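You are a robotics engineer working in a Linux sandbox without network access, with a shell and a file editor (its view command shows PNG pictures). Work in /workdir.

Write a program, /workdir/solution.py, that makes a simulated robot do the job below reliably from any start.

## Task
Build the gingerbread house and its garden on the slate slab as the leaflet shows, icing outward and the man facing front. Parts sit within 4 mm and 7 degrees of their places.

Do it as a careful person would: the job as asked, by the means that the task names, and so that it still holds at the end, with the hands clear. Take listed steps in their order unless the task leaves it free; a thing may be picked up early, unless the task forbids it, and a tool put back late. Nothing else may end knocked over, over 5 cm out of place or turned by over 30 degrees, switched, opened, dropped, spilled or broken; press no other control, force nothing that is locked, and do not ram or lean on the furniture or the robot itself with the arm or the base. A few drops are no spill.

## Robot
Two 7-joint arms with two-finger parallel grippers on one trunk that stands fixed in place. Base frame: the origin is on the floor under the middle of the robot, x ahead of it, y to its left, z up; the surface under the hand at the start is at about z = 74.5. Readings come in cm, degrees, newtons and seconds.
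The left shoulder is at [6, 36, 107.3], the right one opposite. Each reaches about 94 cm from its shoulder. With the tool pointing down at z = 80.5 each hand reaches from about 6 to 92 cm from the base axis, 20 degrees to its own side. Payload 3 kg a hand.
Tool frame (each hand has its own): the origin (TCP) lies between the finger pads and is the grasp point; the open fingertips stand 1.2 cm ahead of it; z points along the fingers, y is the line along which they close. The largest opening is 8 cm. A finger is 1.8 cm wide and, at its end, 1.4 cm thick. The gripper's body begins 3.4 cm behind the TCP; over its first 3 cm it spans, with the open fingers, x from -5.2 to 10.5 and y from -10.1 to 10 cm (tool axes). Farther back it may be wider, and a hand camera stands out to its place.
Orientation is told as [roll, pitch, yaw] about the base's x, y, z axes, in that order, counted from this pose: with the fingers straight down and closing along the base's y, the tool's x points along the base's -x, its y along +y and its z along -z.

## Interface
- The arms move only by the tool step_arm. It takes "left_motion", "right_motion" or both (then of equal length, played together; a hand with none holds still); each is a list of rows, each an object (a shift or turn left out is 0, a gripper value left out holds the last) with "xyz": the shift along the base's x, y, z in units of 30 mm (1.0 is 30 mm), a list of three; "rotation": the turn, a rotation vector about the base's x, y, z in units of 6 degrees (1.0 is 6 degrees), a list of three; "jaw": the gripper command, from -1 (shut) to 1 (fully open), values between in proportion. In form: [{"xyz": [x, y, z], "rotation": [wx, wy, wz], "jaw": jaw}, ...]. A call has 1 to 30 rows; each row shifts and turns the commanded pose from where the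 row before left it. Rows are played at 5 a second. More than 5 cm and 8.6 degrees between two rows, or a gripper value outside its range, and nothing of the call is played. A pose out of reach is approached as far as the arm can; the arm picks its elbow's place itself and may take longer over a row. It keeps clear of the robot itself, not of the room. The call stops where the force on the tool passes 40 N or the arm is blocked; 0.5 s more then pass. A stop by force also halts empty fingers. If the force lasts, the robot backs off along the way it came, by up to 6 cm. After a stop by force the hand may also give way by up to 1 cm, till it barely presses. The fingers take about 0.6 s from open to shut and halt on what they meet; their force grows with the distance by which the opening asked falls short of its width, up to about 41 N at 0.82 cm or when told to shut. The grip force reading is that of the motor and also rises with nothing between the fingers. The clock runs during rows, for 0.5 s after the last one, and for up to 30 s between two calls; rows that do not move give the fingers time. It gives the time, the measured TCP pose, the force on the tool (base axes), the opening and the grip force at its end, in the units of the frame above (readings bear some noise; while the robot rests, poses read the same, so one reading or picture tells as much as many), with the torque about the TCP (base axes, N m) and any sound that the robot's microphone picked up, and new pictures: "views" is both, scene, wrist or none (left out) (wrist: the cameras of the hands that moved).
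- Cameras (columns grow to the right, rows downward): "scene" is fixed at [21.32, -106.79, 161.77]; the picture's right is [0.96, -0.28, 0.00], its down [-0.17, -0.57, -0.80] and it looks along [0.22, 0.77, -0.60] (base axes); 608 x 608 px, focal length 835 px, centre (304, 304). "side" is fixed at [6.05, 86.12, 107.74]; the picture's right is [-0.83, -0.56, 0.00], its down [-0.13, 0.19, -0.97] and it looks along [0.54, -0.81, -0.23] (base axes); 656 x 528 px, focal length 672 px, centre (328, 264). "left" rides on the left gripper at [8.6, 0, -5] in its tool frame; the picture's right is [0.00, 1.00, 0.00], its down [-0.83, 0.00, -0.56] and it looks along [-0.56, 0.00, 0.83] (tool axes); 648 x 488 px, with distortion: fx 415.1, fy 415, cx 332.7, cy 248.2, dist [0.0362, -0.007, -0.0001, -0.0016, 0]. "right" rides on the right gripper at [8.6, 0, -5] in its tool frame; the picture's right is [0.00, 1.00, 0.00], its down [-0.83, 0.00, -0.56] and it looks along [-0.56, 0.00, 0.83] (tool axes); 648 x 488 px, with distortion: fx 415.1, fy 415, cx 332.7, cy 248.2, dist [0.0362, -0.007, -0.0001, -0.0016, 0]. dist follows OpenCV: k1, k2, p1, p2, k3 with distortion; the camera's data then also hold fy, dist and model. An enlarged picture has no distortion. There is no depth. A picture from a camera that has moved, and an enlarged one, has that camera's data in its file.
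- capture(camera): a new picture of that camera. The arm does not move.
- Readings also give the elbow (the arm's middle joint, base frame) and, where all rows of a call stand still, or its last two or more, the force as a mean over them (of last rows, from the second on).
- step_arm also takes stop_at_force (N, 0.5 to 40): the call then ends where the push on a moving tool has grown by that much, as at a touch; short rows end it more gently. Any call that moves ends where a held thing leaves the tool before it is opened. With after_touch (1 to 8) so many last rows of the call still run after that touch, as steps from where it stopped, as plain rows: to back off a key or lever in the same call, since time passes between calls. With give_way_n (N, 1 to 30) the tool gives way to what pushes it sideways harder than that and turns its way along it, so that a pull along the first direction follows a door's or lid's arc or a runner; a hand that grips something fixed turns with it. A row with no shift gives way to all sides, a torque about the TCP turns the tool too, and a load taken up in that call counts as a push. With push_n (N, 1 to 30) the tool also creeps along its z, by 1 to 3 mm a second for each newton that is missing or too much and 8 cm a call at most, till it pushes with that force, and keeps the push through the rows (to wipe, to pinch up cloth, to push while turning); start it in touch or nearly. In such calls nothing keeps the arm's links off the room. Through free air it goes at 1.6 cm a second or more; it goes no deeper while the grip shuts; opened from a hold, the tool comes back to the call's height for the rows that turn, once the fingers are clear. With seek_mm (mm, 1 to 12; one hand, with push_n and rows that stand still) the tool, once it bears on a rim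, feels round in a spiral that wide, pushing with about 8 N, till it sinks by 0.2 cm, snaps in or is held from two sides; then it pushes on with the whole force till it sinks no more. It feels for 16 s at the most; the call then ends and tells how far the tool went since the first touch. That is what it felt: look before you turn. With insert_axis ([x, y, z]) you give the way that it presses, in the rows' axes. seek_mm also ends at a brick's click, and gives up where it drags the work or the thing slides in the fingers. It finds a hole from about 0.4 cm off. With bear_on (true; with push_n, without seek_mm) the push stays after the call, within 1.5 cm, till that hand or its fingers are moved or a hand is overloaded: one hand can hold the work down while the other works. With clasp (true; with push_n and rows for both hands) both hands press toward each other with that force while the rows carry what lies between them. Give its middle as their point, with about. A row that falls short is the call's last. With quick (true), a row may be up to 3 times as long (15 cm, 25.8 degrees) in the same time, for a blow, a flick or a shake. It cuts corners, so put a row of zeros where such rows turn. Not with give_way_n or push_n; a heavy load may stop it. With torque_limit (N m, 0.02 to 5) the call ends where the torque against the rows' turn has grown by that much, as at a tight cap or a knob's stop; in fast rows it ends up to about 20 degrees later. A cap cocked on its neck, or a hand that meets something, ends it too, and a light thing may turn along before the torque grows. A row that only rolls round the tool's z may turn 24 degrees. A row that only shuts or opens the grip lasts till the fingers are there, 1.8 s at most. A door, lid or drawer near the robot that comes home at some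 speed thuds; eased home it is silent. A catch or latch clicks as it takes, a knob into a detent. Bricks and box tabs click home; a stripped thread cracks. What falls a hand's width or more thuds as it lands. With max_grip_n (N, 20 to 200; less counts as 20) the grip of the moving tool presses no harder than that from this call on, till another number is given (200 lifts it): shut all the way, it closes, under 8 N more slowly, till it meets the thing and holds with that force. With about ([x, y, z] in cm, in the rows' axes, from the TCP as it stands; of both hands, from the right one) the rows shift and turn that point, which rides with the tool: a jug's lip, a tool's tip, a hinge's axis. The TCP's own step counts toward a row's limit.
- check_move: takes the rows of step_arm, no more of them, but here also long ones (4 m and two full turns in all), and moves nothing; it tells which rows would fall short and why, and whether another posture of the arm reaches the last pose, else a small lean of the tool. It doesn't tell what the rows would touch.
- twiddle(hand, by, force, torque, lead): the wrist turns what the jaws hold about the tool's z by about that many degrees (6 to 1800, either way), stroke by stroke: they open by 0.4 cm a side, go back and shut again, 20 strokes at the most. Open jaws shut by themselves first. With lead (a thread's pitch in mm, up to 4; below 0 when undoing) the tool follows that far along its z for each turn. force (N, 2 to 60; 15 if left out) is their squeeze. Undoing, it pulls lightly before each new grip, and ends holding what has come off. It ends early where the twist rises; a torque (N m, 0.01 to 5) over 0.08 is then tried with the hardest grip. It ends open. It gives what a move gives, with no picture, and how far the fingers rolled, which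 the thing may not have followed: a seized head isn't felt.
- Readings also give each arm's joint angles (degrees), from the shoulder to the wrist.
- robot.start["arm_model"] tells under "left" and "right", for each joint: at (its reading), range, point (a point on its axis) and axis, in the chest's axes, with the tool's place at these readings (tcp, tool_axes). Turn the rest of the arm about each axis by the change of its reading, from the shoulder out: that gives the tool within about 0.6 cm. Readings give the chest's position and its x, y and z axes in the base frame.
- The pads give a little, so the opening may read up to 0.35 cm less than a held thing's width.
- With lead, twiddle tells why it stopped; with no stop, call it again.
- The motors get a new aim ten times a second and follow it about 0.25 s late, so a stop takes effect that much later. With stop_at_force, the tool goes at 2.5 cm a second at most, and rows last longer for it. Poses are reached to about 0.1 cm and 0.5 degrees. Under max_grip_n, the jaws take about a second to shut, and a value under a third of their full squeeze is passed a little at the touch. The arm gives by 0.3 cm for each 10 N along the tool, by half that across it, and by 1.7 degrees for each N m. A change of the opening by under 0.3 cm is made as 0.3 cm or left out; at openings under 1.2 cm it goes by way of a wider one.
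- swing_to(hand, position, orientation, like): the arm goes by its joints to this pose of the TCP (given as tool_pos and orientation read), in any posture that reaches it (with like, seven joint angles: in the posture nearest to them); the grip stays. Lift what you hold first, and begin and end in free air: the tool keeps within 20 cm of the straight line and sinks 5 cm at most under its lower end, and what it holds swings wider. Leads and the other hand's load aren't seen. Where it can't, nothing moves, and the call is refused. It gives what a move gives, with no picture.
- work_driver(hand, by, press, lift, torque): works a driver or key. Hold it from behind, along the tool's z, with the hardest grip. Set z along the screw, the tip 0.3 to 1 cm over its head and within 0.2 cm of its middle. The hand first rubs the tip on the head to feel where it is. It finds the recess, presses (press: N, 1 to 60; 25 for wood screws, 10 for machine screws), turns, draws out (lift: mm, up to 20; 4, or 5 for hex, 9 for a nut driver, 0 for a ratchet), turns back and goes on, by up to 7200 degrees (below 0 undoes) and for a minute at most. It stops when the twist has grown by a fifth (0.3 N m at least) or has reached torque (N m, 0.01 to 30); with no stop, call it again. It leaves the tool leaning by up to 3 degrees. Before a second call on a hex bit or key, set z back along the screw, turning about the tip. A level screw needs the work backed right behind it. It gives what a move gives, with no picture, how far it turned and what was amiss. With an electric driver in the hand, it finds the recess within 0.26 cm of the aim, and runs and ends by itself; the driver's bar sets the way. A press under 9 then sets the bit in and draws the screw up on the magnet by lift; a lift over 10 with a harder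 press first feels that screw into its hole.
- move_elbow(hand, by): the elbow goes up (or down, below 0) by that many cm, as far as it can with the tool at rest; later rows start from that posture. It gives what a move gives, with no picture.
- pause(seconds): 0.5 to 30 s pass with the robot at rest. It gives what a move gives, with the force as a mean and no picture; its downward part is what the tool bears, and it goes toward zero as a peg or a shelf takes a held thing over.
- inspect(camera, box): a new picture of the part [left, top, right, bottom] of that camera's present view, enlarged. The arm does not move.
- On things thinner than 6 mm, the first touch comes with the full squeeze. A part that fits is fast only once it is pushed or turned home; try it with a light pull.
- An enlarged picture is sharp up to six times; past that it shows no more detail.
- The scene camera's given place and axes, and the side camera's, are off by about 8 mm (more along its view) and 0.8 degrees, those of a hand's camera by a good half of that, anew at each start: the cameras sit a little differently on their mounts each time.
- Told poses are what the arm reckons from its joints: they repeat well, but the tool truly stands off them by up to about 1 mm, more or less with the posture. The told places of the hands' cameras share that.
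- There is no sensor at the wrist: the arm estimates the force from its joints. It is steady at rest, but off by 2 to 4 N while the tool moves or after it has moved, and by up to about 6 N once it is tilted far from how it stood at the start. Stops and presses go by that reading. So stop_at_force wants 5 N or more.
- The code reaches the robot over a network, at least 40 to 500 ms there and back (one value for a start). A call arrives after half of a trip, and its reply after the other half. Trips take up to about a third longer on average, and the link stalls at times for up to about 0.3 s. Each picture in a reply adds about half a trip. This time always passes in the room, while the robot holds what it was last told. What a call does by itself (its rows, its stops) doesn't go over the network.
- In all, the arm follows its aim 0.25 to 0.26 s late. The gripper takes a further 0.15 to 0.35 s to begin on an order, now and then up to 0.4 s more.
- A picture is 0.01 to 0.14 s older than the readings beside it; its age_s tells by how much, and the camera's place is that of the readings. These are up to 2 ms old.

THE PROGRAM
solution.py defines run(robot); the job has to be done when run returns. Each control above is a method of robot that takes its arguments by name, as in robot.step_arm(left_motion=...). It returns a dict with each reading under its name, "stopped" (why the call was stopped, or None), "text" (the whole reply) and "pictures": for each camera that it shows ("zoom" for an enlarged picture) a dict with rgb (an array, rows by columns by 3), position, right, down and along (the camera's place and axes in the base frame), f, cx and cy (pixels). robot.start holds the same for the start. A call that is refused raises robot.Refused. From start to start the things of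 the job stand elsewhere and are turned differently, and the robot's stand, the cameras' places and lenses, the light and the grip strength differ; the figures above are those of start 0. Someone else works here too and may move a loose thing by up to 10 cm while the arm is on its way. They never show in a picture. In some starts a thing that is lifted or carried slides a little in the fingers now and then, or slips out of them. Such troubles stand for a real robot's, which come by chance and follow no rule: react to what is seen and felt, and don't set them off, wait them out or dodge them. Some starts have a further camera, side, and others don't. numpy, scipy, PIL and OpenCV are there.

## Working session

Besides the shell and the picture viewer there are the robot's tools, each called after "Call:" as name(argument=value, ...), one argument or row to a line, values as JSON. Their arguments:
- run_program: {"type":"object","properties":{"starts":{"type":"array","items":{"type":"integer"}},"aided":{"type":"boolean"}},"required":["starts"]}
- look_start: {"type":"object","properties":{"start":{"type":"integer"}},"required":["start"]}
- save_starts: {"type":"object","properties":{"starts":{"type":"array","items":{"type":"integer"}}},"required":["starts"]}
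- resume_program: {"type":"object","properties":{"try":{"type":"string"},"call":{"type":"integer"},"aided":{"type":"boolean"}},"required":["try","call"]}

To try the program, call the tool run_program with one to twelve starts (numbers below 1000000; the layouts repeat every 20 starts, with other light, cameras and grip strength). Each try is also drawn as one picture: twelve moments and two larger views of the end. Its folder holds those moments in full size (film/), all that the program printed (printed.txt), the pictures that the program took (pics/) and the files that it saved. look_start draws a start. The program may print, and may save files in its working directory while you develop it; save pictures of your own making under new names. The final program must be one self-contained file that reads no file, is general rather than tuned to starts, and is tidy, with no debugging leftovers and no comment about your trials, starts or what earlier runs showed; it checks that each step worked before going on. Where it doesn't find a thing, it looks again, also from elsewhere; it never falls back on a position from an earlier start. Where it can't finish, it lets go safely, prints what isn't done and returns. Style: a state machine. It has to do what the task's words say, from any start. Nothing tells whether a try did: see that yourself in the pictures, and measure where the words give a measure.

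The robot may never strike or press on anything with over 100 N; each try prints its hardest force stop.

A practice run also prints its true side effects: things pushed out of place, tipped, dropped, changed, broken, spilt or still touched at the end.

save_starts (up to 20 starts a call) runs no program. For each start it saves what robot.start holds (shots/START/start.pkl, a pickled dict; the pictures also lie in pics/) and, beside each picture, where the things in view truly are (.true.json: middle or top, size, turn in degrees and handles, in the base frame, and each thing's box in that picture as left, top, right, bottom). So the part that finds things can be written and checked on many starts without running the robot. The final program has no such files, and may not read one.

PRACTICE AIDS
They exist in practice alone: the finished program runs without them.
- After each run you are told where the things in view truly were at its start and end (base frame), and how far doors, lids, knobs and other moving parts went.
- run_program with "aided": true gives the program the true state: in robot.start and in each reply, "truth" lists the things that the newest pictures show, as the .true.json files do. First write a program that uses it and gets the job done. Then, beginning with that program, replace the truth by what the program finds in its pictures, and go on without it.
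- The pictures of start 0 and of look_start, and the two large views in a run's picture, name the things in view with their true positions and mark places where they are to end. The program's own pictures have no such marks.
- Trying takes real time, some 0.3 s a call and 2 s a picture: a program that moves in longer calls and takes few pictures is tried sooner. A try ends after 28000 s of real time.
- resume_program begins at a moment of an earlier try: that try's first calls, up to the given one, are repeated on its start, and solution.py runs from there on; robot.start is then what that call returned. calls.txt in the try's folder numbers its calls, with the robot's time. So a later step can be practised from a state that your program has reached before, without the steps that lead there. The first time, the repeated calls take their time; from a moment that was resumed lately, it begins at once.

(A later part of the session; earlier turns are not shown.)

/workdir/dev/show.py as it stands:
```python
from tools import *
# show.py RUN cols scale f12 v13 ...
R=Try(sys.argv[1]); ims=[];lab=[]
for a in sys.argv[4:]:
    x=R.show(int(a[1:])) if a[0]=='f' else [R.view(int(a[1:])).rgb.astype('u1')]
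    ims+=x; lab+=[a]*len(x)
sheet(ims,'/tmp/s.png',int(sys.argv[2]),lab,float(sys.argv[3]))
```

Call:
run_program(
  starts=[8,9,10,11,12,13,14,15,16,17,18,19],
  aided=true,
)

```text
start 8: the program ran to its end; ended at 769 s after 498 calls; force stops 0; side effects: none; picture: runs/012_start8/film.png
truly, at the start (base frame, cm): slate slab middle [52.9, -5.1, 75.6], turned -88.0 degrees; gingerbread wall middle [41.9, 21.7, 78.3], turned -92.0 degrees; gingerbread door gable middle [56.4, 21.2, 80.9], turned -92.0 degrees; short biscuit tree middle [42.3, 33.2, 78.3], turned -92.0 degrees; tall biscuit tree middle [56.8, 32.7, 79.3], turned -92.0 degrees; gingerbread roof middle [43.2, -30.9, 76.4], turned -95.0 degrees; gingerbread wall middle [48.9, 21.5, 78.3], turned -92.0 degrees; gingerbread plain gable middle [64.4, 20.9, 80.9], turned -92.0 degrees; short biscuit tree middle [49.3, 33.0, 78.3], turned -92.0 degrees; tall biscuit tree middle [64.8, 32.4, 79.3], turned -92.0 degrees; gingerbread roof middle [42.3, -41.9, 76.4], turned -95.0 degrees; gingerbread man middle [61.1, -33.0, 78.6], turned -95.0 degrees; chocolate biscuit fence middle [60.3, -42.9, 77.0], turned -95.0 degrees; candy stick middle [54.2, -37.4, 76.6], turned -7.0 degrees; gingerbread leaflet middle [86.7, -12.7, 87.8], turned -90.0 degrees; second biscuit board middle [49.6, -38.0, 75.4], turned -95.0 degrees
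truly, at the end (base frame, cm): slate slab middle [52.9, -5.1, 75.6], turned -88.0 degrees; gingerbread wall middle [55.2, -0.5, 78.9], turned -178.0 degrees; gingerbread door gable middle [50.9, -5.1, 81.5], turned -88.0 degrees; short biscuit tree middle [56.5, 6.3, 78.9], turned -88.0 degrees; tall biscuit tree middle [56.5, 6.4, 79.9], turned -178.0 degrees; gingerbread roof middle [55.6, -8.5, 85.6], turned -88.0 degrees; gingerbread wall middle [55.5, -9.5, 78.9], turned 2.0 degrees; gingerbread plain gable middle [59.8, -4.8, 81.5], turned 92.0 degrees; short biscuit tree middle [57.2, -16.2, 78.9], turned 92.0 degrees; tall biscuit tree middle [57.2, -16.2, 79.9], turned -179.0 degrees; gingerbread roof middle [55.1, -1.4, 85.6], turned -88.0 degrees; gingerbread man middle [45.6, 3.1, 79.2], turned -89.0 degrees; chocolate biscuit fence middle [46.2, -13.8, 77.6], turned 92.0 degrees; candy stick middle [55.4, -5.0, 87.7], turned -88.0 degrees; second biscuit board middle [49.7, -38.0, 75.4], turned -95.0 degrees
[carry] Trouble: the short tree slipped out of the fingers
The house and its garden are built.

start 9: the program ran to its end; ended at 996 s after 507 calls; force stops 0; side effects: none; picture: runs/012_start9/film.png
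truly, at the start (base frame, cm): slate slab middle [51.0, 3.4, 75.6], turned -99.0 degrees; gingerbread wall middle [41.9, 32.3, 78.3], turned -90.0 degrees; gingerbread door gable middle [56.4, 32.4, 80.9], turned -90.0 degrees; short biscuit tree middle [41.8, 43.8, 78.3], turned -90.0 degrees; tall biscuit tree middle [56.3, 43.9, 79.3], turned -90.0 degrees; gingerbread roof middle [40.7, -20.5, 76.4], turned 80.0 degrees; gingerbread wall middle [48.9, 32.3, 78.3], turned -90.0 degrees; gingerbread plain gable middle [64.4, 32.4, 80.9], turned -90.0 degrees; short biscuit tree middle [48.8, 43.8, 78.3], turned -90.0 degrees; tall biscuit tree middle [64.3, 43.9, 79.3], turned -90.0 degrees; gingerbread roof middle [46.5, -39.8, 76.4], turned 104.0 degrees; gingerbread man middle [63.2, -23.2, 78.6], turned -93.0 degrees; chocolate biscuit fence middle [62.7, -33.2, 77.0], turned -93.0 degrees; candy stick middle [56.5, -27.9, 76.6], turned -1.0 degrees; first biscuit board middle [53.4, 36.3, 75.3], turned -90.0 degrees; second biscuit board middle [51.9, -28.7, 75.4], turned -93.0 degrees
truly, at the end (base frame, cm): slate slab middle [51.0, 3.4, 75.6], turned -99.0 degrees; gingerbread wall middle [54.2, 7.4, 78.9], turned 171.0 degrees; gingerbread door gable middle [49.1, 3.8, 81.5], turned -99.0 degrees; short biscuit tree middle [56.7, 13.9, 78.9], turned -99.0 degrees; tall biscuit tree middle [56.7, 13.8, 79.9], turned 171.0 degrees; gingerbread roof middle [54.0, 6.6, 85.6], turned 81.0 degrees; gingerbread wall middle [52.7, -1.4, 78.9], turned -9.0 degrees; gingerbread plain gable middle [57.9, 2.3, 81.5], turned 81.0 degrees; short biscuit tree middle [53.2, -8.4, 78.9], turned -99.0 degrees; tall biscuit tree middle [53.3, -8.4, 79.9], turned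 171.0 degrees; gingerbread roof middle [53.0, -0.5, 85.6], turned -99.0 degrees; gingerbread man middle [45.5, 12.8, 79.2], turned -98.0 degrees; chocolate biscuit fence middle [42.8, -3.9, 77.6], turned 82.0 degrees; candy stick middle [53.6, 3.0, 87.7], turned -99.0 degrees; first biscuit board middle [53.4, 36.3, 75.3], turned -90.0 degrees
[carry] Trouble: the short tree slipped out of the fingers
The house and its garden are built.

start 10: the program ran to its end; ended at 850 s after 494 calls; force stops 0; side effects: none; picture: runs/012_start10/film.png
truly, at the start (base frame, cm): slate slab middle [50.4, -1.8, 75.6], turned -99.0 degrees; gingerbread wall middle [39.2, 25.5, 78.3], turned -86.0 degrees; gingerbread door gable middle [53.6, 26.6, 80.9], turned -86.0 degrees; short biscuit tree middle [38.3, 36.9, 78.3], turned -86.0 degrees; tall biscuit tree middle [52.8, 38.0, 79.3], turned -86.0 degrees; gingerbread roof middle [44.0, -31.7, 76.4], turned -85.0 degrees; gingerbread wall middle [46.1, 26.0, 78.3], turned -86.0 degrees; gingerbread plain gable middle [61.6, 27.2, 80.9], turned -86.0 degrees; short biscuit tree middle [45.3, 37.5, 78.3], turned -86.0 degrees; tall biscuit tree middle [60.7, 38.6, 79.3], turned -86.0 degrees; gingerbread roof middle [41.6, -44.3, 76.4], turned -178.0 degrees; gingerbread man middle [62.0, -30.7, 78.6], turned -85.0 degrees; chocolate biscuit fence middle [62.8, -40.6, 77.0], turned -85.0 degrees; candy stick middle [55.9, -36.2, 76.6], turned 4.0 degrees; first biscuit board middle [50.3, 30.3, 75.3], turned -86.0 degrees; second biscuit board middle [51.5, -37.6, 75.4], turned -85.0 degrees
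truly, at the end (base frame, cm): slate slab middle [50.4, -1.8, 75.6], turned -99.0 degrees; gingerbread wall middle [53.6, 2.3, 78.9], turned 171.0 degrees; gingerbread door gable middle [48.4, -1.4, 81.5], turned -99.0 degrees; short biscuit tree middle [56.2, 8.7, 78.9], turned 81.0 degrees; tall biscuit tree middle [56.1, 8.7, 79.9], turned 171.0 degrees; gingerbread roof middle [52.3, -5.7, 85.6], turned -99.0 degrees; gingerbread wall middle [52.1, -6.6, 78.9], turned -10.0 degrees; gingerbread plain gable middle [57.3, -2.9, 81.5], turned 81.0 degrees; short biscuit tree middle [52.5, -13.5, 78.9], turned 80.0 degrees; tall biscuit tree middle [52.5, -13.6, 79.9], turned 170.0 degrees; gingerbread roof middle [53.5, 1.3, 85.6], turned 81.0 degrees; gingerbread man middle [44.9, 7.7, 79.2], turned -99.0 degrees; chocolate biscuit fence middle [42.1, -9.0, 77.6], turned 81.0 degrees; candy stick middle [52.8, -2.2, 87.7], turned 81.0 degrees; second biscuit board middle [51.5, -37.6, 75.4], turned -85.0 degrees
[carry] Trouble: the right hand was stopped on its way down
The house and its garden are built.

start 11: the program ran to its end; ended at 968 s after 706 calls; force stops 0; side effects: none; picture: runs/012_start11/film.png
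truly, at the start (base frame, cm): slate slab middle [56.6, -1.2, 75.6], turned -83.0 degrees; gingerbread wall middle [46.6, 26.6, 78.3], turned -87.0 degrees; gingerbread door gable middle [61.0, 27.3, 80.9], turned -87.0 degrees; short biscuit tree middle [46.1, 38.1, 78.3], turned -87.0 degrees; tall biscuit tree middle [60.5, 38.7, 79.3], turned -87.0 degrees; gingerbread roof middle [52.8, -24.6, 76.4], turned -102.0 degrees; gingerbread wall middle [53.6, 26.9, 78.3], turned -87.0 degrees; gingerbread plain gable middle [69.0, 27.6, 80.9], turned -87.0 degrees; short biscuit tree middle [53.0, 38.4, 78.3], turned -87.0 degrees; tall biscuit tree middle [68.5, 39.1, 79.3], turned -87.0 degrees; gingerbread roof middle [43.2, -40.5, 76.4], turned 175.0 degrees; gingerbread man middle [68.4, -29.0, 78.6], turned -95.0 degrees; chocolate biscuit fence middle [67.5, -38.9, 77.0], turned -95.0 degrees; candy stick middle [61.5, -33.4, 76.6], turned -6.0 degrees; first biscuit board middle [57.9, 31.1, 75.3], turned -87.0 degrees; gingerbread leaflet middle [90.6, -6.2, 87.8], turned -88.0 degrees
truly, at the end (base frame, cm): slate slab middle [56.6, -1.2, 75.6], turned -83.0 degrees; gingerbread wall middle [58.5, 3.5, 78.9], turned -173.0 degrees; gingerbread door gable middle [54.6, -1.5, 81.5], turned -83.0 degrees; short biscuit tree middle [59.1, 10.4, 78.9], turned -83.0 degrees; tall biscuit tree middle [71.1, 12.9, 78.5], turned 142.0 degrees; gingerbread roof middle [59.6, -4.5, 85.6], turned -83.0 degrees; gingerbread wall middle [59.6, -5.4, 78.9], turned 7.0 degrees; gingerbread plain gable middle [63.5, -0.4, 81.5], turned 97.0 degrees; short biscuit tree middle [62.0, -11.9, 78.9], turned 98.0 degrees; tall biscuit tree middle [68.5, 39.1, 79.3],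 turned -87.0 degrees; gingerbread roof middle [58.6, 2.6, 85.6], turned 97.0 degrees; gingerbread man middle [68.5, -29.0, 78.6], turned -95.0 degrees; chocolate biscuit fence middle [67.6, -39.0, 77.0], turned -95.0 degrees; candy stick middle [59.2, -1.0, 87.7], turned 97.0 degrees
[insert] Trouble: the tall tree does not go in
[insert] Trouble: the tall tree does not go in
[insert] Trouble: the tall tree does not go in
[insert] Trouble: the tall tree does not go in
[insert] Trouble: the tall tree does not go in
[insert] Trouble: the tall tree does not go in
[insert] Trouble: the tall tree does not go in
[insert] Trouble: the tall tree does not go in
[insert] Trouble: the tall tree does not go in
[insert] Trouble: the tall tree does not go in
[insert] Trouble: the tall tree does not go in
[insert] Trouble: the tall tree does not go in
[insert] Trouble: the tall tree does not go in
Not done: left tall tree, right tall tree, man, fence.

start 12: the program ran to its end; ended at 1247 s after 617 calls; force stops 0; side effects: none; picture: runs/012_start12/film.png
truly, at the start (base frame, cm): slate slab middle [56.8, -7.0, 75.6], turned -88.0 degrees; gingerbread wall middle [52.3, 20.2, 78.3], turned -89.0 degrees; gingerbread door gable middle [66.8, 20.4, 80.9], turned -89.0 degrees; short biscuit tree middle [52.2, 31.7, 78.3], turned -89.0 degrees; tall biscuit tree middle [66.7, 31.9, 79.3], turned -89.0 degrees; gingerbread roof middle [53.5, -31.9, 76.4], turned -85.0 degrees; gingerbread wall middle [59.3, 20.3, 78.3], turned -89.0 degrees; gingerbread plain gable middle [74.8, 20.5, 80.9], turned -89.0 degrees; short biscuit tree middle [59.2, 31.8, 78.3], turned -89.0 degrees; tall biscuit tree middle [74.7, 32.0, 79.3], turned -89.0 degrees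; gingerbread roof middle [53.2, -46.0, 76.4], turned 23.0 degrees; gingerbread man middle [71.5, -31.0, 78.6], turned -85.0 degrees; chocolate biscuit fence middle [72.3, -40.9, 77.0], turned -85.0 degrees; candy stick middle [65.4, -36.5, 76.6], turned 5.0 degrees; second biscuit board middle [61.0, -37.8, 75.4], turned -85.0 degrees; first biscuit board middle [63.8, 24.4, 75.3], turned -89.0 degrees
truly, at the end (base frame, cm): slate slab middle [56.8, -7.0, 75.6], turned -88.0 degrees; gingerbread wall middle [59.1, -2.4, 78.9], turned -178.0 degrees; gingerbread door gable middle [54.9, -7.1, 81.5], turned -87.0 degrees; short biscuit tree middle [60.3, 4.4, 78.9], turned -88.0 degrees; tall biscuit tree middle [60.3, 4.3, 79.9], turned 3.0 degrees; gingerbread roof middle [59.4, -10.5, 85.6], turned -88.0 degrees; gingerbread wall middle [59.5, -11.4, 78.9], turned 2.0 degrees; gingerbread plain gable middle [63.8, -6.7, 81.5], turned 92.0 degrees; short biscuit tree middle [61.3, -18.1, 78.9], turned -87.0 degrees; tall biscuit tree middle [61.3, -18.1, 79.9], turned -177.0 degrees; gingerbread roof middle [59.2, -3.3, 85.6], turned 92.0 degrees; gingerbread man middle [49.5, 1.1, 79.2], turned -89.0 degrees; chocolate biscuit fence middle [50.3, -15.7, 77.6], turned -88.0 degrees; candy stick middle [59.4, -6.9, 87.7], turned 93.0 degrees
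[carry] Trouble: the right arm was stopped on its way
[carry] Trouble: the fence slipped out of the fingers
[present] Trouble: the right arm finds no clear way
[present] Trouble: the right arm finds no clear way
[search] Trouble: the left arm was stopped on its way
[recover] Trouble: the fence slipped out of the fingers
[insert] Trouble: the fence does not go in
The house and its garden are built.

start 13: the program ran to its end; ended at 1170 s after 724 calls; force stops 0; side effects: none; picture: runs/012_start13/film.png
truly, at the start (base frame, cm): slate slab middle [57.2, -2.3, 75.6], turned -90.0 degrees; gingerbread wall middle [45.5, 24.6, 78.3], turned -79.0 degrees; gingerbread door gable middle [59.7, 27.5, 80.9], turned -79.0 degrees; short biscuit tree middle [43.2, 35.9, 78.3], turned -79.0 degrees; tall biscuit tree middle [57.5, 38.8, 79.3], turned -79.0 degrees; gingerbread roof middle [42.7, -27.3, 76.3], turned -5.0 degrees; gingerbread wall middle [52.4, 26.0, 78.3], turned -79.0 degrees; gingerbread plain gable middle [67.6, 29.1, 80.9], turned -79.0 degrees; short biscuit tree middle [50.1, 37.3, 78.3], turned -79.0 degrees; tall biscuit tree middle [65.3, 40.4, 79.3], turned -79.0 degrees; gingerbread roof middle [49.9, -44.8, 76.4], turned 38.0 degrees; gingerbread man middle [69.0, -33.2, 78.6], turned -98.0 degrees; chocolate biscuit fence middle [67.7, -43.1, 77.0], turned -98.0 degrees; candy stick middle [61.9, -37.3, 76.6], turned -7.0 degrees; first biscuit board middle [56.0, 30.8, 75.3], turned -79.0 degrees; gingerbread leaflet middle [92.5, -2.3, 87.8], turned -85.0 degrees
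truly, at the end (base frame, cm): slate slab middle [57.2, -2.3, 75.6], turned -90.0 degrees; gingerbread wall middle [59.7, 2.3, 78.9], turned -180.0 degrees; gingerbread door gable middle [55.2, -2.2, 81.5], turned -90.0 degrees; short biscuit tree middle [61.1, 9.0, 78.9], turned 90.0 degrees; tall biscuit tree middle [57.5, 38.8, 79.3], turned -79.0 degrees; gingerbread roof middle [59.7, 1.4, 85.6], turned -90.0 degrees; gingerbread wall middle [59.7, -6.7, 78.9], turned 0.0 degrees; gingerbread plain gable middle [64.1, -2.1, 81.5], turned 90.0 degrees; short biscuit tree middle [73.1, 9.9, 77.5], turned 11.0 degrees; tall biscuit tree middle [65.3, 40.4, 79.3], turned -79.0 degrees; gingerbread roof middle [59.7, -5.7, 85.6], turned 90.0 degrees; gingerbread man middle [69.0, -33.2, 78.6], turned -98.0 degrees; chocolate biscuit fence middle [67.7, -43.1, 77.0], turned -98.0 degrees; candy stick middle [59.7, -2.1, 87.7], turned -90.0 degrees; second biscuit board middle [57.4, -37.7, 75.4], turned -98.0 degrees
truly, parts that move: pink mailer left inner wall turns from 90 (shut) to 0 (open) degrees: 0 at the start, 0 to 0 on the way, 0 at the end
[carry] Trouble: the left arm finds no clear way
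[carry] Trouble: the left arm finds no clear way
[carry] Trouble: the left arm finds no clear way
[carry] Trouble: the left arm finds no clear way
[carry] Trouble: the left arm finds no clear way
[carry] Trouble: the left arm finds no clear way
[carry] Trouble: the left arm finds no clear way
[carry] Trouble: the left arm finds no clear way
[carry] Trouble: the left arm finds no clear way
[carry] Trouble: the left arm finds no clear way
[carry] Trouble: the left arm finds no clear way
[carry] Trouble: the left arm finds no clear way
[carry] Trouble: the left arm finds no clear way
[carry] Trouble: the left arm finds no clear way
[carry] Trouble: the left arm finds no clear way
[carry] Trouble: the left arm finds no clear way
[carry] Trouble: the left arm finds no clear way
[carry] Trouble: the left arm finds no clear way
[carry] Trouble: the left arm finds no clear way
[carry] Trouble: the left arm finds no clear way
[carry] Trouble: the left arm finds no clear way
[carry] Trouble: the left arm finds no clear way
Not done: left short tree, right short tree, left tall tree, right tall tree, man, fence.

start 14: the program ran to its end; ended at 1236 s after 799 calls; force stops 0; side effects: none; picture: runs/012_start14/film.png
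truly, at the start (base frame, cm): slate slab middle [38.4, -2.9, 75.6], turned -87.0 degrees; gingerbread wall middle [31.3, 23.3, 78.3], turned -85.0 degrees; gingerbread door gable middle [45.7, 24.5, 80.9], turned -85.0 degrees; short biscuit tree middle [30.3, 34.8, 78.3], turned -85.0 degrees; tall biscuit tree middle [44.8, 36.0, 79.3], turned -85.0 degrees; gingerbread roof middle [35.5, -27.5, 76.4], turned -93.0 degrees; gingerbread wall middle [38.2, 23.9, 78.3], turned -85.0 degrees; gingerbread plain gable middle [53.7, 25.2, 80.9], turned -85.0 degrees; short biscuit tree middle [37.3, 35.4, 78.3], turned -85.0 degrees; tall biscuit tree middle [52.8, 36.6, 79.3], turned -85.0 degrees; gingerbread roof middle [32.4, -44.8, 76.4], turned -74.0 degrees; gingerbread man middle [53.4, -28.9, 78.6], turned -93.0 degrees; chocolate biscuit fence middle [52.9, -38.9, 77.0], turned -93.0 degrees; candy stick middle [46.7, -33.6, 76.6], turned -1.0 degrees; gingerbread leaflet middle [76.3, 0.9, 87.8], turned -94.0 degrees; first biscuit board middle [42.4, 28.3, 75.3], turned -85.0 degrees
truly, at the end (base frame, cm): slate slab middle [38.4, -2.9, 75.6], turned -87.0 degrees; gingerbread wall middle [40.7, 1.7, 78.9], turned -177.0 degrees; gingerbread door gable middle [36.5, -3.0, 81.5], turned -87.0 degrees; short biscuit tree middle [41.8, 8.6, 78.9], turned 93.0 degrees; tall biscuit tree middle [53.7, 9.9, 78.5], turned 139.0 degrees; gingerbread roof middle [41.1, -6.3, 85.6], turned -87.0 degrees; gingerbread wall middle [41.1, -7.3, 78.9], turned 3.0 degrees; gingerbread plain gable middle [45.4, -2.5, 81.5], turned 93.0 degrees; short biscuit tree middle [42.9, -13.9, 78.9], turned -87.0 degrees; tall biscuit tree middle [52.8, 36.6, 79.3], turned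 -85.0 degrees; gingerbread roof middle [40.7, 0.8, 85.6], turned -87.0 degrees; gingerbread man middle [53.4, -28.9, 78.6], turned -93.0 degrees; chocolate biscuit fence middle [52.9, -38.9, 77.0], turned -93.0 degrees; candy stick middle [41.1, -2.7, 87.7], turned 93.0 degrees; second biscuit board middle [42.1, -34.3, 75.4], turned -93.0 degrees; first biscuit board middle [42.5, 28.3, 75.3], turned -85.0 degrees
[carry] Trouble: the wall slipped out of the fingers
[reach] Trouble: the right arm finds no clear way
[insert] Trouble: the tall tree does not go in
[insert] Trouble: the tall tree does not go in
[insert] Trouble: the tall tree does not go in
[insert] Trouble: the tall tree does not go in
[insert] Trouble: the tall tree does not go in
[insert] Trouble: the tall tree does not go in
[insert] Trouble: the tall tree does not go in
[insert] Trouble: the tall tree does not go in
[insert] Trouble: the tall tree does not go in
[insert] Trouble: the tall tree does not go in
[insert] Trouble: the tall tree does not go in
[insert] Trouble: the tall tree does not go in
Not done: left tall tree, right tall tree, man, fence.

start 15: the program ran to its end; ended at 872 s after 503 calls; force stops 0; side effects: none; picture: runs/012_start15/film.png
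truly, at the start (base frame, cm): slate slab middle [53.4, -10.6, 75.6], turned -92.0 degrees; gingerbread wall middle [45.6, 15.3, 78.3], turned -88.0 degrees; gingerbread door gable middle [60.1, 15.7, 80.9], turned -88.0 degrees; short biscuit tree middle [45.3, 26.8, 78.3], turned -88.0 degrees; tall biscuit tree middle [59.8, 27.2, 79.3], turned -88.0 degrees; gingerbread roof middle [50.0, -37.0, 76.4], turned -90.0 degrees; gingerbread wall middle [52.6, 15.5, 78.3], turned -88.0 degrees; gingerbread plain gable middle [68.1, 15.9, 80.9], turned -88.0 degrees; short biscuit tree middle [52.3, 27.0, 78.3], turned -88.0 degrees; tall biscuit tree middle [67.8, 27.4, 79.3], turned -88.0 degrees; gingerbread roof middle [44.9, -54.4, 76.4], turned -29.0 degrees; gingerbread man middle [68.0, -37.5, 78.6], turned -90.0 degrees; chocolate biscuit fence middle [68.0, -47.5, 77.0], turned -90.0 degrees; candy stick middle [61.5, -42.5, 76.6], turned 2.0 degrees; second biscuit board middle [57.0, -43.5, 75.4], turned -90.0 degrees; first biscuit board middle [57.0, 19.6, 75.3], turned -88.0 degrees
truly, at the end (base frame, cm): slate slab middle [53.4, -10.6, 75.6], turned -92.0 degrees; gingerbread wall middle [56.0, -6.2, 78.9], turned 178.0 degrees; gingerbread door gable middle [51.3, -10.6, 81.5], turned -92.0 degrees; short biscuit tree middle [57.6, 0.5, 78.9], turned -91.0 degrees; tall biscuit tree middle [57.6, 0.5, 79.9], turned -1.0 degrees; gingerbread roof middle [55.8, -14.2, 85.6], turned 88.0 degrees; gingerbread wall middle [55.7, -15.2, 78.9], turned -2.0 degrees; gingerbread plain gable middle [60.3, -10.8, 81.5], turned 88.0 degrees; short biscuit tree middle [57.0, -22.0, 78.9], turned -91.0 degrees; tall biscuit tree middle [57.0, -22.0, 79.9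], turned -179.0 degrees; gingerbread roof middle [55.9, -7.1, 85.6], turned -92.0 degrees; gingerbread man middle [46.6, -2.0, 79.2], turned -92.0 degrees; chocolate biscuit fence middle [46.1, -18.9, 77.6], turned 88.0 degrees; candy stick middle [55.9, -10.7, 87.7], turned 88.0 degrees; second biscuit board middle [57.0, -43.5, 75.4], turned -90.0 degrees
The house and its garden are built.

start 16: the program ran to its end; ended at 1280 s after 836 calls; force stops 0; side effects: none; picture: runs/012_start16/film.png
truly, at the start (base frame, cm): slate slab middle [41.4, -11.6, 75.6], turned -85.0 degrees; gingerbread wall middle [28.4, 16.7, 78.3], turned -89.0 degrees; gingerbread door gable middle [42.9, 16.8, 80.9], turned -89.0 degrees; short biscuit tree middle [28.3, 28.2, 78.3], turned -89.0 degrees; tall biscuit tree middle [42.8, 28.3, 79.3], turned -89.0 degrees; gingerbread roof middle [35.3, -37.0, 76.4], turned -101.0 degrees; gingerbread wall middle [35.4, 16.8, 78.3], turned -89.0 degrees; gingerbread plain gable middle [50.9, 16.9, 80.9], turned -89.0 degrees; short biscuit tree middle [35.3, 28.3, 78.3], turned -89.0 degrees; tall biscuit tree middle [50.8, 28.4, 79.3], turned -89.0 degrees; gingerbread roof middle [35.8, -50.1, 76.4], turned 174.0 degrees; gingerbread man middle [52.9, -40.9, 78.6], turned -101.0 degrees; chocolate biscuit fence middle [51.0, -50.7, 77.0], turned -101.0 degrees; candy stick middle [45.5, -44.6, 76.6], turned -12.0 degrees; gingerbread leaflet middle [75.2, -12.3, 87.8], turned -85.0 degrees; first biscuit board middle [39.9, 20.8, 75.3], turned -89.0 degrees
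truly, at the end (base frame, cm): slate slab middle [41.4, -11.6, 75.6], turned -85.0 degrees; gingerbread wall middle [43.5, -6.9, 78.9], turned -175.0 degrees; gingerbread door gable middle [39.4, -11.8, 81.5], turned -85.0 degrees; short biscuit tree middle [44.5, 0.0, 78.9], turned 94.0 degrees; tall biscuit tree middle [42.8, 28.4, 79.3], turned -89.0 degrees; gingerbread roof middle [43.6, -7.8, 85.6], turned 95.0 degrees; gingerbread wall middle [44.2, -15.9, 78.9], turned 5.0 degrees; gingerbread plain gable middle [48.3, -11.0, 81.5], turned 95.0 degrees; short biscuit tree middle [46.4, -22.4, 78.9], turned -85.0 degrees; tall biscuit tree middle [56.5, 2.0, 78.5], turned 139.0 degrees; gingerbread roof middle [44.2, -14.9, 85.6], turned -85.0 degrees; gingerbread man middle [52.9, -40.9, 78.6], turned -101.0 degrees; chocolate biscuit fence middle [51.0, -50.7, 77.0], turned -101.0 degrees; candy stick middle [43.9, -11.4, 87.7], turned 95.0 degrees; second biscuit board middle [40.9, -44.7, 75.4], turned -101.0 degrees
[reach] Trouble: the right arm finds no clear way
[reach] Trouble: the right arm finds no clear way
[grasp] Trouble: the tall tree is no longer where it was
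[insert] Trouble: the tall tree does not go in
[insert] Trouble: the tall tree does not go in
[insert] Trouble: the tall tree does not go in
[insert] Trouble: the tall tree does not go in
[insert] Trouble: the tall tree does not go in
[insert] Trouble: the tall tree does not go in
[insert] Trouble: the tall tree does not go in
[insert] Trouble: the tall tree does not go in
[insert] Trouble: the tall tree does not go in
[insert] Trouble: the tall tree does not go in
[insert] Trouble: the tall tree does not go in
[insert] Trouble: the tall tree does not go in
Not done: left tall tree, right tall tree, man, fence.

start 17: the program ran to its end; ended at 869 s after 503 calls; force stops 0; side effects: none; picture: runs/012_start17/film.png
truly, at the start (base frame, cm): slate slab middle [46.5, -6.4, 75.6], turned -82.0 degrees; gingerbread wall middle [36.0, 20.2, 78.3], turned -89.0 degrees; gingerbread door gable middle [50.5, 20.4, 80.9], turned -89.0 degrees; short biscuit tree middle [35.9, 31.7, 78.3], turned -89.0 degrees; tall biscuit tree middle [50.4, 31.9, 79.3], turned -89.0 degrees; gingerbread roof middle [39.4, -32.2, 76.4], turned -86.0 degrees; gingerbread wall middle [43.0, 20.3, 78.3], turned -89.0 degrees; gingerbread plain gable middle [58.5, 20.5, 80.9], turned -89.0 degrees; short biscuit tree middle [42.9, 31.8, 78.3], turned -89.0 degrees; tall biscuit tree middle [58.4, 32.0, 79.3], turned -89.0 degrees; gingerbread roof middle [39.1, -48.4, 76.4], turned -81.0 degrees; gingerbread man middle [57.4, -31.5, 78.6], turned -86.0 degrees; chocolate biscuit fence middle [58.1, -41.5, 77.0], turned -86.0 degrees; candy stick middle [51.3, -36.9, 76.6], turned 5.0 degrees; gingerbread leaflet middle [80.4, -5.5, 87.8], turned -87.0 degrees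; first biscuit board middle [47.5, 24.4, 75.3], turned -89.0 degrees
truly, at the end (base frame, cm): slate slab middle [46.5, -6.4, 75.6], turned -82.0 degrees; gingerbread wall middle [48.3, -1.6, 78.9], turned -172.0 degrees; gingerbread door gable middle [44.5, -6.7, 81.5], turned -82.0 degrees; short biscuit tree middle [48.8, 5.3, 78.9], turned -82.0 degrees; tall biscuit tree middle [48.8, 5.3, 79.9], turned -171.0 degrees; gingerbread roof middle [49.5, -9.6, 85.6], turned -82.0 degrees; gingerbread wall middle [49.6, -10.5, 78.9], turned 8.0 degrees; gingerbread plain gable middle [53.4, -5.4, 81.5], turned 98.0 degrees; short biscuit tree middle [52.0, -17.0, 78.9], turned -82.0 degrees; tall biscuit tree middle [52.0, -17.0, 79.9], turned -172.0 degrees; gingerbread roof middle [48.4, -2.5, 85.6], turned -82.0 degrees; gingerbread man middle [38.4, 1.1, 79.2], turned -82.0 degrees; chocolate biscuit fence middle [64.0, -16.0, 76.2], turned -86.0 degrees; candy stick middle [49.0, -6.0, 87.7], turned 98.0 degrees; second biscuit board middle [46.9, -38.2, 75.4], turned -86.0 degrees
[carry] Trouble: the right arm finds no clear way
[carry] Trouble: the right arm finds no clear way
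[carry] Trouble: the right arm finds no clear way
[carry] Trouble: the right arm finds no clear way
[carry] Trouble: the right arm finds no clear way
[carry] Trouble: the right arm finds no clear way
[carry] Trouble: the right arm finds no clear way
[carry] Trouble: the right arm finds no clear way
[carry] Trouble: the right arm finds no clear way
[carry] Trouble: the right arm finds no clear way
[carry] Trouble: the right arm finds no clear way
[carry] Trouble: the right arm finds no clear way
[carry] Trouble: the right arm finds no clear way
[carry] Trouble: the right arm finds no clear way
[carry] Trouble: the right arm finds no clear way
[carry] Trouble: the right arm finds no clear way
[carry] Trouble: the right arm finds no clear way
[carry] Trouble: the right arm finds no clear way
[carry] Trouble: the right arm finds no clear way
[carry] Trouble: the right arm finds no clear way
[carry] Trouble: the right arm finds no clear way
[carry] Trouble: the right arm finds no clear way
Not done: fence.

start 18: the program ran to its end; ended at 918 s after 508 calls; force stops 0; side effects: none; picture: runs/012_start18/film.png
truly, at the start (base frame, cm): slate slab middle [54.4, -6.9, 75.6], turned -76.0 degrees; gingerbread wall middle [40.1, 20.7, 78.3], turned -86.0 degrees; gingerbread door gable middle [54.6, 21.8, 80.9], turned -86.0 degrees; short biscuit tree middle [39.2, 32.2, 78.3], turned -86.0 degrees; tall biscuit tree middle [53.7, 33.3, 79.3], turned -86.0 degrees; gingerbread roof middle [42.6, -33.9, 76.4], turned -86.0 degrees; gingerbread wall middle [47.1, 21.3, 78.3], turned -86.0 degrees; gingerbread plain gable middle [62.5, 22.4, 80.9], turned -86.0 degrees; short biscuit tree middle [46.2, 32.7, 78.3], turned -86.0 degrees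; tall biscuit tree middle [61.7, 33.9, 79.3], turned -86.0 degrees; gingerbread roof middle [43.8, -49.2, 76.4], turned 169.0 degrees; gingerbread man middle [60.6, -33.2, 78.6], turned -86.0 degrees; chocolate biscuit fence middle [61.3, -43.2, 77.0], turned -86.0 degrees; candy stick middle [54.5, -38.6, 76.6], turned 5.0 degrees; second biscuit board middle [50.0, -39.9, 75.4], turned -86.0 degrees; first biscuit board middle [51.3, 25.6, 75.3], turned -86.0 degrees
truly, at the end (base frame, cm): slate slab middle [54.4, -6.9, 75.6], turned -76.0 degrees; gingerbread wall middle [55.6, -2.0, 78.9], turned -166.0 degrees; gingerbread door gable middle [52.4, -7.5, 81.5], turned -76.0 degrees; short biscuit tree middle [39.2, 32.2, 78.3], turned -86.0 degrees; tall biscuit tree middle [53.7, 33.3, 79.3], turned -86.0 degrees; gingerbread roof middle [55.9, -2.8, 85.6], turned -75.0 degrees; gingerbread wall middle [57.9, -10.6, 78.9], turned 14.0 degrees; gingerbread plain gable middle [61.1, -5.2, 81.5], turned 105.0 degrees; short biscuit tree middle [46.2, 32.7, 78.3], turned -86.0 degrees; tall biscuit tree middle [61.7, 33.9, 79.3], turned -86.0 degrees; gingerbread roof middle [57.6, -9.8, 85.6], turned -75.0 degrees; gingerbread man middle [60.6, -33.2, 78.6], turned -86.0 degrees; chocolate biscuit fence middle [61.3, -43.2, 77.0], turned -86.0 degrees; candy stick middle [54.5, -38.6, 76.6], turned 4.0 degrees; second biscuit board middle [50.0, -39.9, 75.4], turned -86.0 degrees
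[locate] Trouble: no grip fits the stick
[locate] Trouble: no grip fits the stick
[locate] Trouble: no grip fits the stick
[locate] Trouble: no grip fits the stick
[locate] Trouble: no grip fits the stick
[locate] Trouble: no grip fits the stick
[locate] Trouble: no grip fits the stick
[locate] Trouble: no grip fits the stick
[locate] Trouble: no grip fits the stick
[locate] Trouble: no grip fits the stick
[locate] Trouble: no grip fits the stick
[locate] Trouble: no grip fits the stick
[locate] Trouble: no grip fits the stick
[locate] Trouble: no grip fits the stick
[locate] Trouble: no grip fits the stick
[locate] Trouble: no grip fits the stick
[locate] Trouble: no grip fits the stick
[locate] Trouble: no grip fits the stick
[locate] Trouble: no grip fits the stick
[locate] Trouble: no grip fits the stick
[locate] Trouble: no grip fits the stick
[locate] Trouble: no grip fits the stick
[locate] Trouble: no grip fits the stick
Not done: candy stick, left short tree, right short tree, left tall tree, right tall tree, man, fence.

start 19: the program ran to its end; ended at 767 s after 474 calls; force stops 0; side effects: none; picture: runs/012_start19/film.png
truly, at the start (base frame, cm): slate slab middle [48.9, -7.6, 75.6], turned -85.0 degrees; gingerbread wall middle [42.1, 20.2, 78.3], turned -88.0 degrees; gingerbread door gable middle [56.6, 20.7, 80.9], turned -88.0 degrees; short biscuit tree middle [41.7, 31.7, 78.3], turned -88.0 degrees; tall biscuit tree middle [56.1, 32.2, 79.3], turned -88.0 degrees; gingerbread roof middle [47.0, -35.4, 76.4], turned -93.0 degrees; gingerbread wall middle [49.1, 20.4, 78.3], turned -88.0 degrees; gingerbread plain gable middle [64.5, 21.0, 80.9], turned -88.0 degrees; short biscuit tree middle [48.7, 31.9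, 78.3], turned -88.0 degrees; tall biscuit tree middle [64.1, 32.4, 79.3], turned -88.0 degrees; gingerbread roof middle [39.7, -47.2, 76.4], turned -57.0 degrees; gingerbread man middle [63.4, -37.7, 78.6], turned -92.0 degrees; chocolate biscuit fence middle [63.1, -47.7, 77.0], turned -92.0 degrees; candy stick middle [56.7, -42.5, 76.6], turned -4.0 degrees; first biscuit board middle [53.4, 24.6, 75.3], turned -88.0 degrees; gingerbread leaflet middle [85.6, -10.9, 87.8], turned -94.0 degrees
truly, at the end (base frame, cm): slate slab middle [48.9, -7.6, 75.6], turned -85.0 degrees; gingerbread wall middle [51.0, -3.0, 78.9], turned -175.0 degrees; gingerbread door gable middle [46.9, -7.9, 81.5], turned -85.0 degrees; short biscuit tree middle [52.0, 3.9, 78.9], turned 95.0 degrees; tall biscuit tree middle [52.0, 3.9, 79.9], turned -175.0 degrees; gingerbread roof middle [51.7, -11.0, 85.6], turned 95.0 degrees; gingerbread wall middle [51.7, -12.0, 78.9], turned 5.0 degrees; gingerbread plain gable middle [55.8, -7.1, 81.5], turned 95.0 degrees; short biscuit tree middle [53.8, -18.6, 78.9], turned 95.0 degrees; tall biscuit tree middle [53.8, -18.6, 79.9], turned -176.0 degrees; gingerbread roof middle [51.1, -3.9, 85.6], turned -85.0 degrees; gingerbread man middle [41.2, 0.3, 79.2], turned -85.0 degrees; chocolate biscuit fence middle [63.9, 5.6, 76.2], turned -92.0 degrees; candy stick middle [51.4, -7.5, 87.7], turned 95.0 degrees; second biscuit board middle [52.2, -43.3, 75.4], turned -92.0 degrees
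[carry] Trouble: the right arm finds no clear way
[carry] Trouble: the right arm finds no clear way
[carry] Trouble: the right arm finds no clear way
[carry] Trouble: the right arm finds no clear way
[carry] Trouble: the right arm finds no clear way
[carry] Trouble: the right arm finds no clear way
[carry] Trouble: the right arm finds no clear way
[carry] Trouble: the right arm finds no clear way
[carry] Trouble: the right arm finds no clear way
[carry] Trouble: the right arm finds no clear way
[carry] Trouble: the right arm finds no clear way
[carry] Trouble: the right arm finds no clear way
[carry] Trouble: the right arm finds no clear way
[carry] Trouble: the right arm finds no clear way
[carry] Trouble: the right arm finds no clear way
[carry] Trouble: the right arm finds no clear way
[carry] Trouble: the right arm finds no clear way
[carry] Trouble: the right arm finds no clear way
[carry] Trouble: the right arm finds no clear way
[carry] Trouble: the right arm finds no clear way
[carry] Trouble: the right arm finds no clear way
[carry] Trouble: the right arm finds no clear way
Not done: fence.
```

```bash
cd /workdir && grep -n "left tall tree" runs/012_start11/trace.txt | head -3 && awk '/locate \[left tall tree\]/{f=1} f{print; n++} n>60{exit}' runs/012_start11/trace.txt | cut -c1-220
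```

```text
270:locate [left tall tree] call 332 t 507.0 real 820
274:reach [left tall tree] call 337 t 516.0 real 838
276:grasp [left tall tree] call 341 t 529.1 real 848
locate [left tall tree] call 332 t 507.0 real 820
   fit#139 slab v[132, 133] agree 0.47 seen 196 [ 0.01  0.04 -0.01 -0.1  -0.   -0.07]
   fit#140 tall tree v[133] agree 0.65 seen 150 [-0.08 -0.16  0.06  0.27  0.2  -1.6 ]
   transfer left [0.   0.   4.95] w 3.6 tilt 0 0 drop 0.05 cost 3.2 8s
reach [left tall tree] call 337 t 516.0 real 838
   fit#141 tall tree v[134] agree 0.64 seen 152 [-0.02  0.13 -0.08 -0.25  0.18 -0.25]
grasp [left tall tree] call 341 t 529.1 real 848
   fit#142 tall tree v[135] agree 0.73 seen 127 [-0.03  0.    0.01 -0.06  0.04 -0.05]
   closed 3.3
lift [left tall tree] call 345 t 532.9 real 854
carry [left tall tree] call 346 t 537.0 real 856
   setting left [-0.   -0.    4.95] w 3.3 tilt 0 0 drop 0.05 cost 0.1 0s
   fit#143 slab v[137, 138] agree 0.52 seen 340 [-0.01 -0.   -0.02  0.03  0.05 -0.03]
   fit#144 slab v[136] agree 0.55 seen 355 [-0.   -0.04  0.    0.02 -0.03 -0.03]
   fit#145 tall tree v[136, 138] agree 0.50 seen 266 tool [ 0.14  0.02  0.02  0.15 -0.14 -0.47]
align [left tall tree] call 353 t 544.9 real 872
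insert [left tall tree] call 354 t 547.0 real 874
   fit#146 slab v[140, 141] agree 0.54 seen 297 [-0.01 -0.01 -0.03 -0.01  0.04 -0.09]
   fit#147 slab v[139] agree 0.63 seen 213 [-0.02  0.02 -0.03 -0.05  0.11 -0.06]
   fit#148 tall tree v[139, 141] agree 0.41 seen 180 tool [-0.31 -0.02  0.11 -0.14  1.49  0.61]
   fit#149 slab v[143, 144] agree 0.54 seen 296 [-0.01 -0.   -0.03 -0.01  0.04 -0.09]
   fit#150 slab v[142] agree 0.64 seen 215 [-0.02  0.02 -0.05 -0.05  0.11 -0.05]
   fit#151 tall tree v[142, 144] agree 0.42 seen 180 tool [-0.   -0.   -0.02  0.09  0.03  0.35]
>> Trouble: the tall tree does not go in
recover [left tall tree] call 364 t 555.4 real 894
search [left tall tree] call 366 t 563.5 real 904
   fit#152 slab v[145] agree 0.50 seen 306 [-0.02 -0.02 -0.06  0.04 -0.07 -0.11]
   fit#153 slab v[146] agree 0.52 seen 439 [-0.02  0.01 -0.06  0.03  0.09 -0.01]
   fit#154 stick v[145, 146] agree 0.61 seen 203 [-0.03  0.05 -0.03  0.24 -0.23  0.04]
   fit#155 tall tree v[145, 146] agree 0.39 seen 11 [ 0.22  0.13  0.1  -0.04 -0.74  0.39]
   fit#156 short tree v[145, 146] agree 0.58 seen 138 [-0.02  0.05 -0.02  0.49 -0.48  0.47]
   fit#157 short tree v[145, 146] agree 0.77 seen 169 [ 0.03  0.02 -0.04 -0.04  0.27  0.34]
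   fit#158 man v[145, 146] agree 0.00 seen 0 [0. 0. 0. 0. 0. 0.]
   fit#159 fence v[145, 146] agree 0.00 seen 0 [0. 0. 0. 0. 0. 0.]
choose [left tall tree] call 370 t 568.6 real 914
carry [left tall tree] call 370 t 568.6 real 914
   setting left [-0.    0.18  5.06] w 3.26 tilt 0 1 drop 0.05 cost 0.1 0s
   fit#160 slab v[148, 149] agree 0.52 seen 340 [-0.03 -0.02 -0.09  0.02  0.06 -0.06]
   fit#161 slab v[147] agree 0.54 seen 354 [-0.01 -0.05 -0.04  0.01 -0.03 -0.02]
   fit#162 tall tree v[147, 149] agree 0.51 seen 264 tool [ 0.32  0.02 -0.14 -0.01 -1.5  -0.95]
align [left tall tree] call 377 t 575.1 real 927
insert [left tall tree] call 378 t 577.1 real 928
   fit#163 slab v[151, 152] agree 0.53 seen 296 [-0.03 -0.04 -0.08 -0.01  0.03 -0.1 ]
   fit#164 slab v[150] agree 0.63 seen 212 [-0.02  0.03 -0.02 -0.06  0.12 -0.06]
   fit#165 tall tree v[150, 152] agree 0.44 seen 169 tool [-0.42 -0.03  0.23 -0.11  2.31  0.55]
   fit#166 slab v[154, 155] agree 0.53 seen 298 [-0.02 -0.03 -0.09 -0.01  0.03 -0.1 ]
   fit#167 slab v[153] agree 0.63 seen 212 [-0.02  0.03 -0.03 -0.06  0.12 -0.07]
   fit#168 tall tree v[153, 155] agree 0.43 seen 177 tool [ 0.07  0.01 -0.05  0.15 -0.55  0.19]
>> Trouble: the tall tree does not go in
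recover [left tall tree] call 388 t 585.8 real 947
search [left tall tree] call 390 t 593.7 real 958
   fit#169 slab v[156] agree 0.48 seen 306 [-0.01 -0.   -0.06  0.04 -0.08 -0.1 ]
   fit#170 slab v[157] agree 0.52 seen 438 [ 0.01 -0.02 -0.08  0.03  0.09 -0.  ]
   fit#171 stick v[156, 157] agree 0.62 seen 200 [-0.02  0.06 -0.03  0.35 -0.13  0.05]
   fit#172 tall tree v[156, 157] agree 0.43 seen 9 [ 0.19  0.14  0.1  -0.05 -0.64  0.4 ]
   fit#173 short tree v[156, 157] agree 0.58 seen 136 [-0.03  0.02  0.01  0.31 -0.19  0.73]
   fit#174 short tree v[156, 157] agree 0.77 seen 169 [ 0.03  0.02 -0.04 -0.03  0.21  0.51]
   fit#175 man v[156, 157] agree 0.00 seen 0 [0. 0. 0. 0. 0. 0.]
   fit#176 fence v[156, 157] agree 0.00 seen 0 [0. 0. 0. 0. 0. 0.]
choose [left tall tree] call 394 t 598.9 real 967
carry [left tall tree] call 394 t 598.9 real 967
```

```bash
cd /workdir && awk '/locate \[left short tree\]/{f=1} f{print; n++} n>40{exit}' runs/012_start13/trace.txt | cut -c1-260; echo ------; awk '/locate \[fence\]/{f=1} f{print; n++} n>30{exit}' runs/012_start17/trace.txt | cut -c1-260; echo -----;  awk '/locate \[fence\]/{f=1} f{print; n++} n>30{exit}' runs/012_start19/trace.txt | cut -c1-260
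```

```text
locate [left short tree] call 269 t 462.0 real 721
   fit#113 slab v[106, 107] agree 0.00 seen 0 [0. 0. 0. 0. 0. 0.]
   fit#114 short tree v[107] agree 0.68 seen 139 [-0.26  0.16  0.04  0.06  0.33 -0.32]
   transfer left [-0.8   0.    3.85] w 0.7 tilt 1 0 drop 0.05 cost 2.9 6s
reach [left short tree] call 272 t 467.2 real 734
   fit#115 short tree v[108] agree 0.69 seen 62 [ 0.2  -0.17  0.03  0.12  0.23  0.12]
grasp [left short tree] call 276 t 484.1 real 749
   fit#116 short tree v[109] agree 0.73 seen 46 [-0.02 -0.05  0.05 -0.18 -0.    0.23]
   closed 0.64
lift [left short tree] call 280 t 488.0 real 755
carry [left short tree] call 281 t 492.4 real 759
   setting left [-0.8   0.    3.85] w 0.64 tilt 1 0 drop 0.05 cost 0.1 0s
   fit#117 slab v[111, 112] agree 0.54 seen 590 [-0.05 -0.09  0.04 -0.05 -0.14 -0.13]
   fit#118 slab v[110] agree 0.62 seen 348 [ 0.02  0.02 -0.    0.06  0.08 -0.02]
   fit#119 short tree v[110, 112] agree 0.72 seen 152 tool [ 0.01 -0.04 -0.12  0.11  0.28  0.12]
align [left short tree] call 289 t 508.6 real 799
insert [left short tree] call 290 t 511.5 real 801
   fit#120 slab v[114, 115] agree 0.53 seen 538 [-0.04 -0.09  0.03 -0.09 -0.11 -0.14]
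   fit#121 slab v[113] agree 0.61 seen 210 [ 0.   -0.01  0.02 -0.03  0.12 -0.13]
   fit#122 short tree v[113, 115] agree 0.66 seen 125 tool [-0.01 -0.01  0.01  0.05  0.07 -0.04]
release [left short tree] call 296 t 516.8 real 816
check [left short tree] call 298 t 522.8 real 822
   fit#123 slab v[117, 118] agree 0.52 seen 544 [-0.03 -0.09  0.02 -0.08 -0.1  -0.15]
   fit#124 slab v[116] agree 0.59 seen 370 [ 0.02  0.05 -0.06  0.1   0.06  0.04]
   fit#125 short tree v[116, 118] agree 0.75 seen 200 [ 0.02 -0.02  0.04  0.09  0.04 -0.27]
>> The left short tree is in its place.
choose [left short tree] call 301 t 522.8 real 825
locate [right short tree] call 301 t 522.8 real 825
   fit#126 slab v[119, 120] agree 0.55 seen 287 [ 0.02  0.12 -0.23 -0.02 -0.02  0.09]
   fit#127 short tree v[120] agree 0.80 seen 142 [-0.21 -0.09  0.17  0.56 -0.35  0.13]
   transfer left [-0.86  0.    5.64] w 0.7 tilt 15 15 drop 0.05 cost 3.2 5s
reach [right short tree] call 305 t 530.0 real 839
   fit#128 short tree v[121] agree 0.68 seen 50 [ 0.21  0.08 -0.01  0.14 -0.11  0.12]
grasp [right short tree] call 308 t 542.8 real 849
   fit#129 short tree v[122] agree 0.69 seen 62 [ 0.02 -0.01 -0.01  0.05 -0.06  0.12]
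   closed 0.61
lift [right short tree] call 312 t 546.7 real 855
carry [right short tree] call 313 t 551.6 real 859
   setting left [-0.86 -0.    5.64] w 0.61 tilt 15 15 drop 0.05 cost 0.2 0s
   REFUSED swing_to it found no way there; nothing moved
   REFUSED swing_to it found no way there; nothing moved
------
locate [fence] call 438 t 749.4 real 1179
   fit#178 slab v[171, 172] agree 0.00 seen 17 [-0.1   0.1  -0.02  0.    0.   -0.01]
   fit#179 fence v[172] agree 0.90 seen 82 [-0.07 -0.13  0.03  0.33 -0.05  0.26]
   transfer right [-0.   -0.09  2.34] w 6.4 tilt 15 15 drop 0.05 cost 5.0 22s
reach [fence] call 442 t 755.9 real 1208
   fit#180 fence v[173] agree 0.87 seen 78 [ 0.04  0.09  0.02 -0.03 -0.11 -0.1 ]
grasp [fence] call 445 t 777.8 real 1225
   fit#181 fence v[174] agree 0.85 seen 82 [-0.   -0.01  0.02 -0.05 -0.05  0.03]
   closed 6.0
lift [fence] call 449 t 781.7 real 1232
carry [fence] call 450 t 786.2 real 1236
   setting right [ 0.   -0.09  2.34] w 6.0 tilt 15 15 drop 0.05 cost 2.0 0s
>> Trouble: the right arm finds no clear way
recover [fence] call 450 t 786.2 real 1236
search [fence] call 451 t 786.2 real 1239
   fit#182 slab v[175] agree 0.32 seen 35 [-0.    0.05 -0.02  0.    0.    0.01]
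   fit#183 stick v[175] agree 0.00 seen 0 [0. 0. 0. 0. 0. 0.]
   fit#184 tall tree v[175] agree 0.00 seen 0 [0. 0. 0. 0. 0. 0.]
   fit#185 tall tree v[175] agree 0.00 seen 0 [0. 0. 0. 0. 0. 0.]
   fit#186 man v[175] agree 0.00 seen 0 [0. 0. 0. 0. 0. 0.]
choose [fence] call 453 t 791.4 real 1247
carry [fence] call 453 t 791.4 real 1247
   setting right [ 0.   -0.09  2.34] w 6.0 tilt 15 15 drop 0.05 cost 2.0 0s
>> Trouble: the right arm finds no clear way
recover [fence] call 453 t 791.4 real 1247
search [fence] call 454 t 791.4 real 1250
   fit#187 slab v[176] agree 0.31 seen 35 [ 0.01  0.08 -0.03  0.01  0.    0.02]
   fit#188 stick v[176] agree 0.00 seen 0 [0. 0. 0. 0. 0. 0.]
   fit#189 tall tree v[176] agree 0.00 seen 0 [0. 0. 0. 0. 0. 0.]
   fit#190 tall tree v[176] agree 0.00 seen 0 [0. 0. 0. 0. 0. 0.]
   fit#191 man v[176] agree 0.00 seen 0 [0. 0. 0. 0. 0. 0.]
-----
locate [fence] call 432 t 660.3 real 1077
   fit#178 slab v[171, 172] agree 0.00 seen 0 [0. 0. 0. 0. 0. 0.]
   fit#179 fence v[172] agree 0.87 seen 82 [-0.01 -0.05 -0.03  0.19 -0.    0.06]
   transfer right [-0.   -0.09  2.34] w 6.4 tilt 15 15 drop 0.05 cost 4.9 25s
reach [fence] call 436 t 665.5 real 1110
   fit#180 fence v[173] agree 0.84 seen 82 [-0.01 -0.01  0.02 -0.01 -0.11 -0.19]
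grasp [fence] call 439 t 687.1 real 1126
   fit#181 fence v[174] agree 0.90 seen 42 [ 0.02  0.01  0.07 -0.07  0.02 -0.19]
   closed 6.07
lift [fence] call 443 t 690.5 real 1131
carry [fence] call 444 t 694.2 real 1133
   setting right [ 0.   -0.09  2.34] w 6.04 tilt 15 15 drop 0.05 cost 1.8 0s
>> Trouble: the right arm finds no clear way
recover [fence] call 444 t 694.2 real 1133
search [fence] call 445 t 694.2 real 1135
   fit#182 stick v[] agree 0.00 seen 0 [0. 0. 0. 0. 0. 0.]
   fit#183 tall tree v[] agree 0.00 seen 0 [0. 0. 0. 0. 0. 0.]
   fit#184 tall tree v[] agree 0.00 seen 0 [0. 0. 0. 0. 0. 0.]
   fit#185 man v[] agree 0.00 seen 0 [0. 0. 0. 0. 0. 0.]
choose [fence] call 445 t 694.2 real 1136
carry [fence] call 445 t 694.2 real 1136
   setting right [ 0.   -0.09  2.34] w 6.04 tilt 15 15 drop 0.05 cost 1.8 0s
>> Trouble: the right arm finds no clear way
recover [fence] call 445 t 694.2 real 1136
search [fence] call 446 t 694.2 real 1139
   fit#186 stick v[] agree 0.00 seen 0 [0. 0. 0. 0. 0. 0.]
   fit#187 tall tree v[] agree 0.00 seen 0 [0. 0. 0. 0. 0. 0.]
   fit#188 tall tree v[] agree 0.00 seen 0 [0. 0. 0. 0. 0. 0.]
   fit#189 man v[] agree 0.00 seen 0 [0. 0. 0. 0. 0. 0.]
choose [fence] call 446 t 694.2 real 1139
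carry [fence] call 446 t 694.2 real 1139
```

```bash
cd /workdir && export PYTHONPATH=dev:$PYTHONPATH && python3 dev/show.py 012_start11 2 1.0 f145 f148
```

```text
(no output)
```

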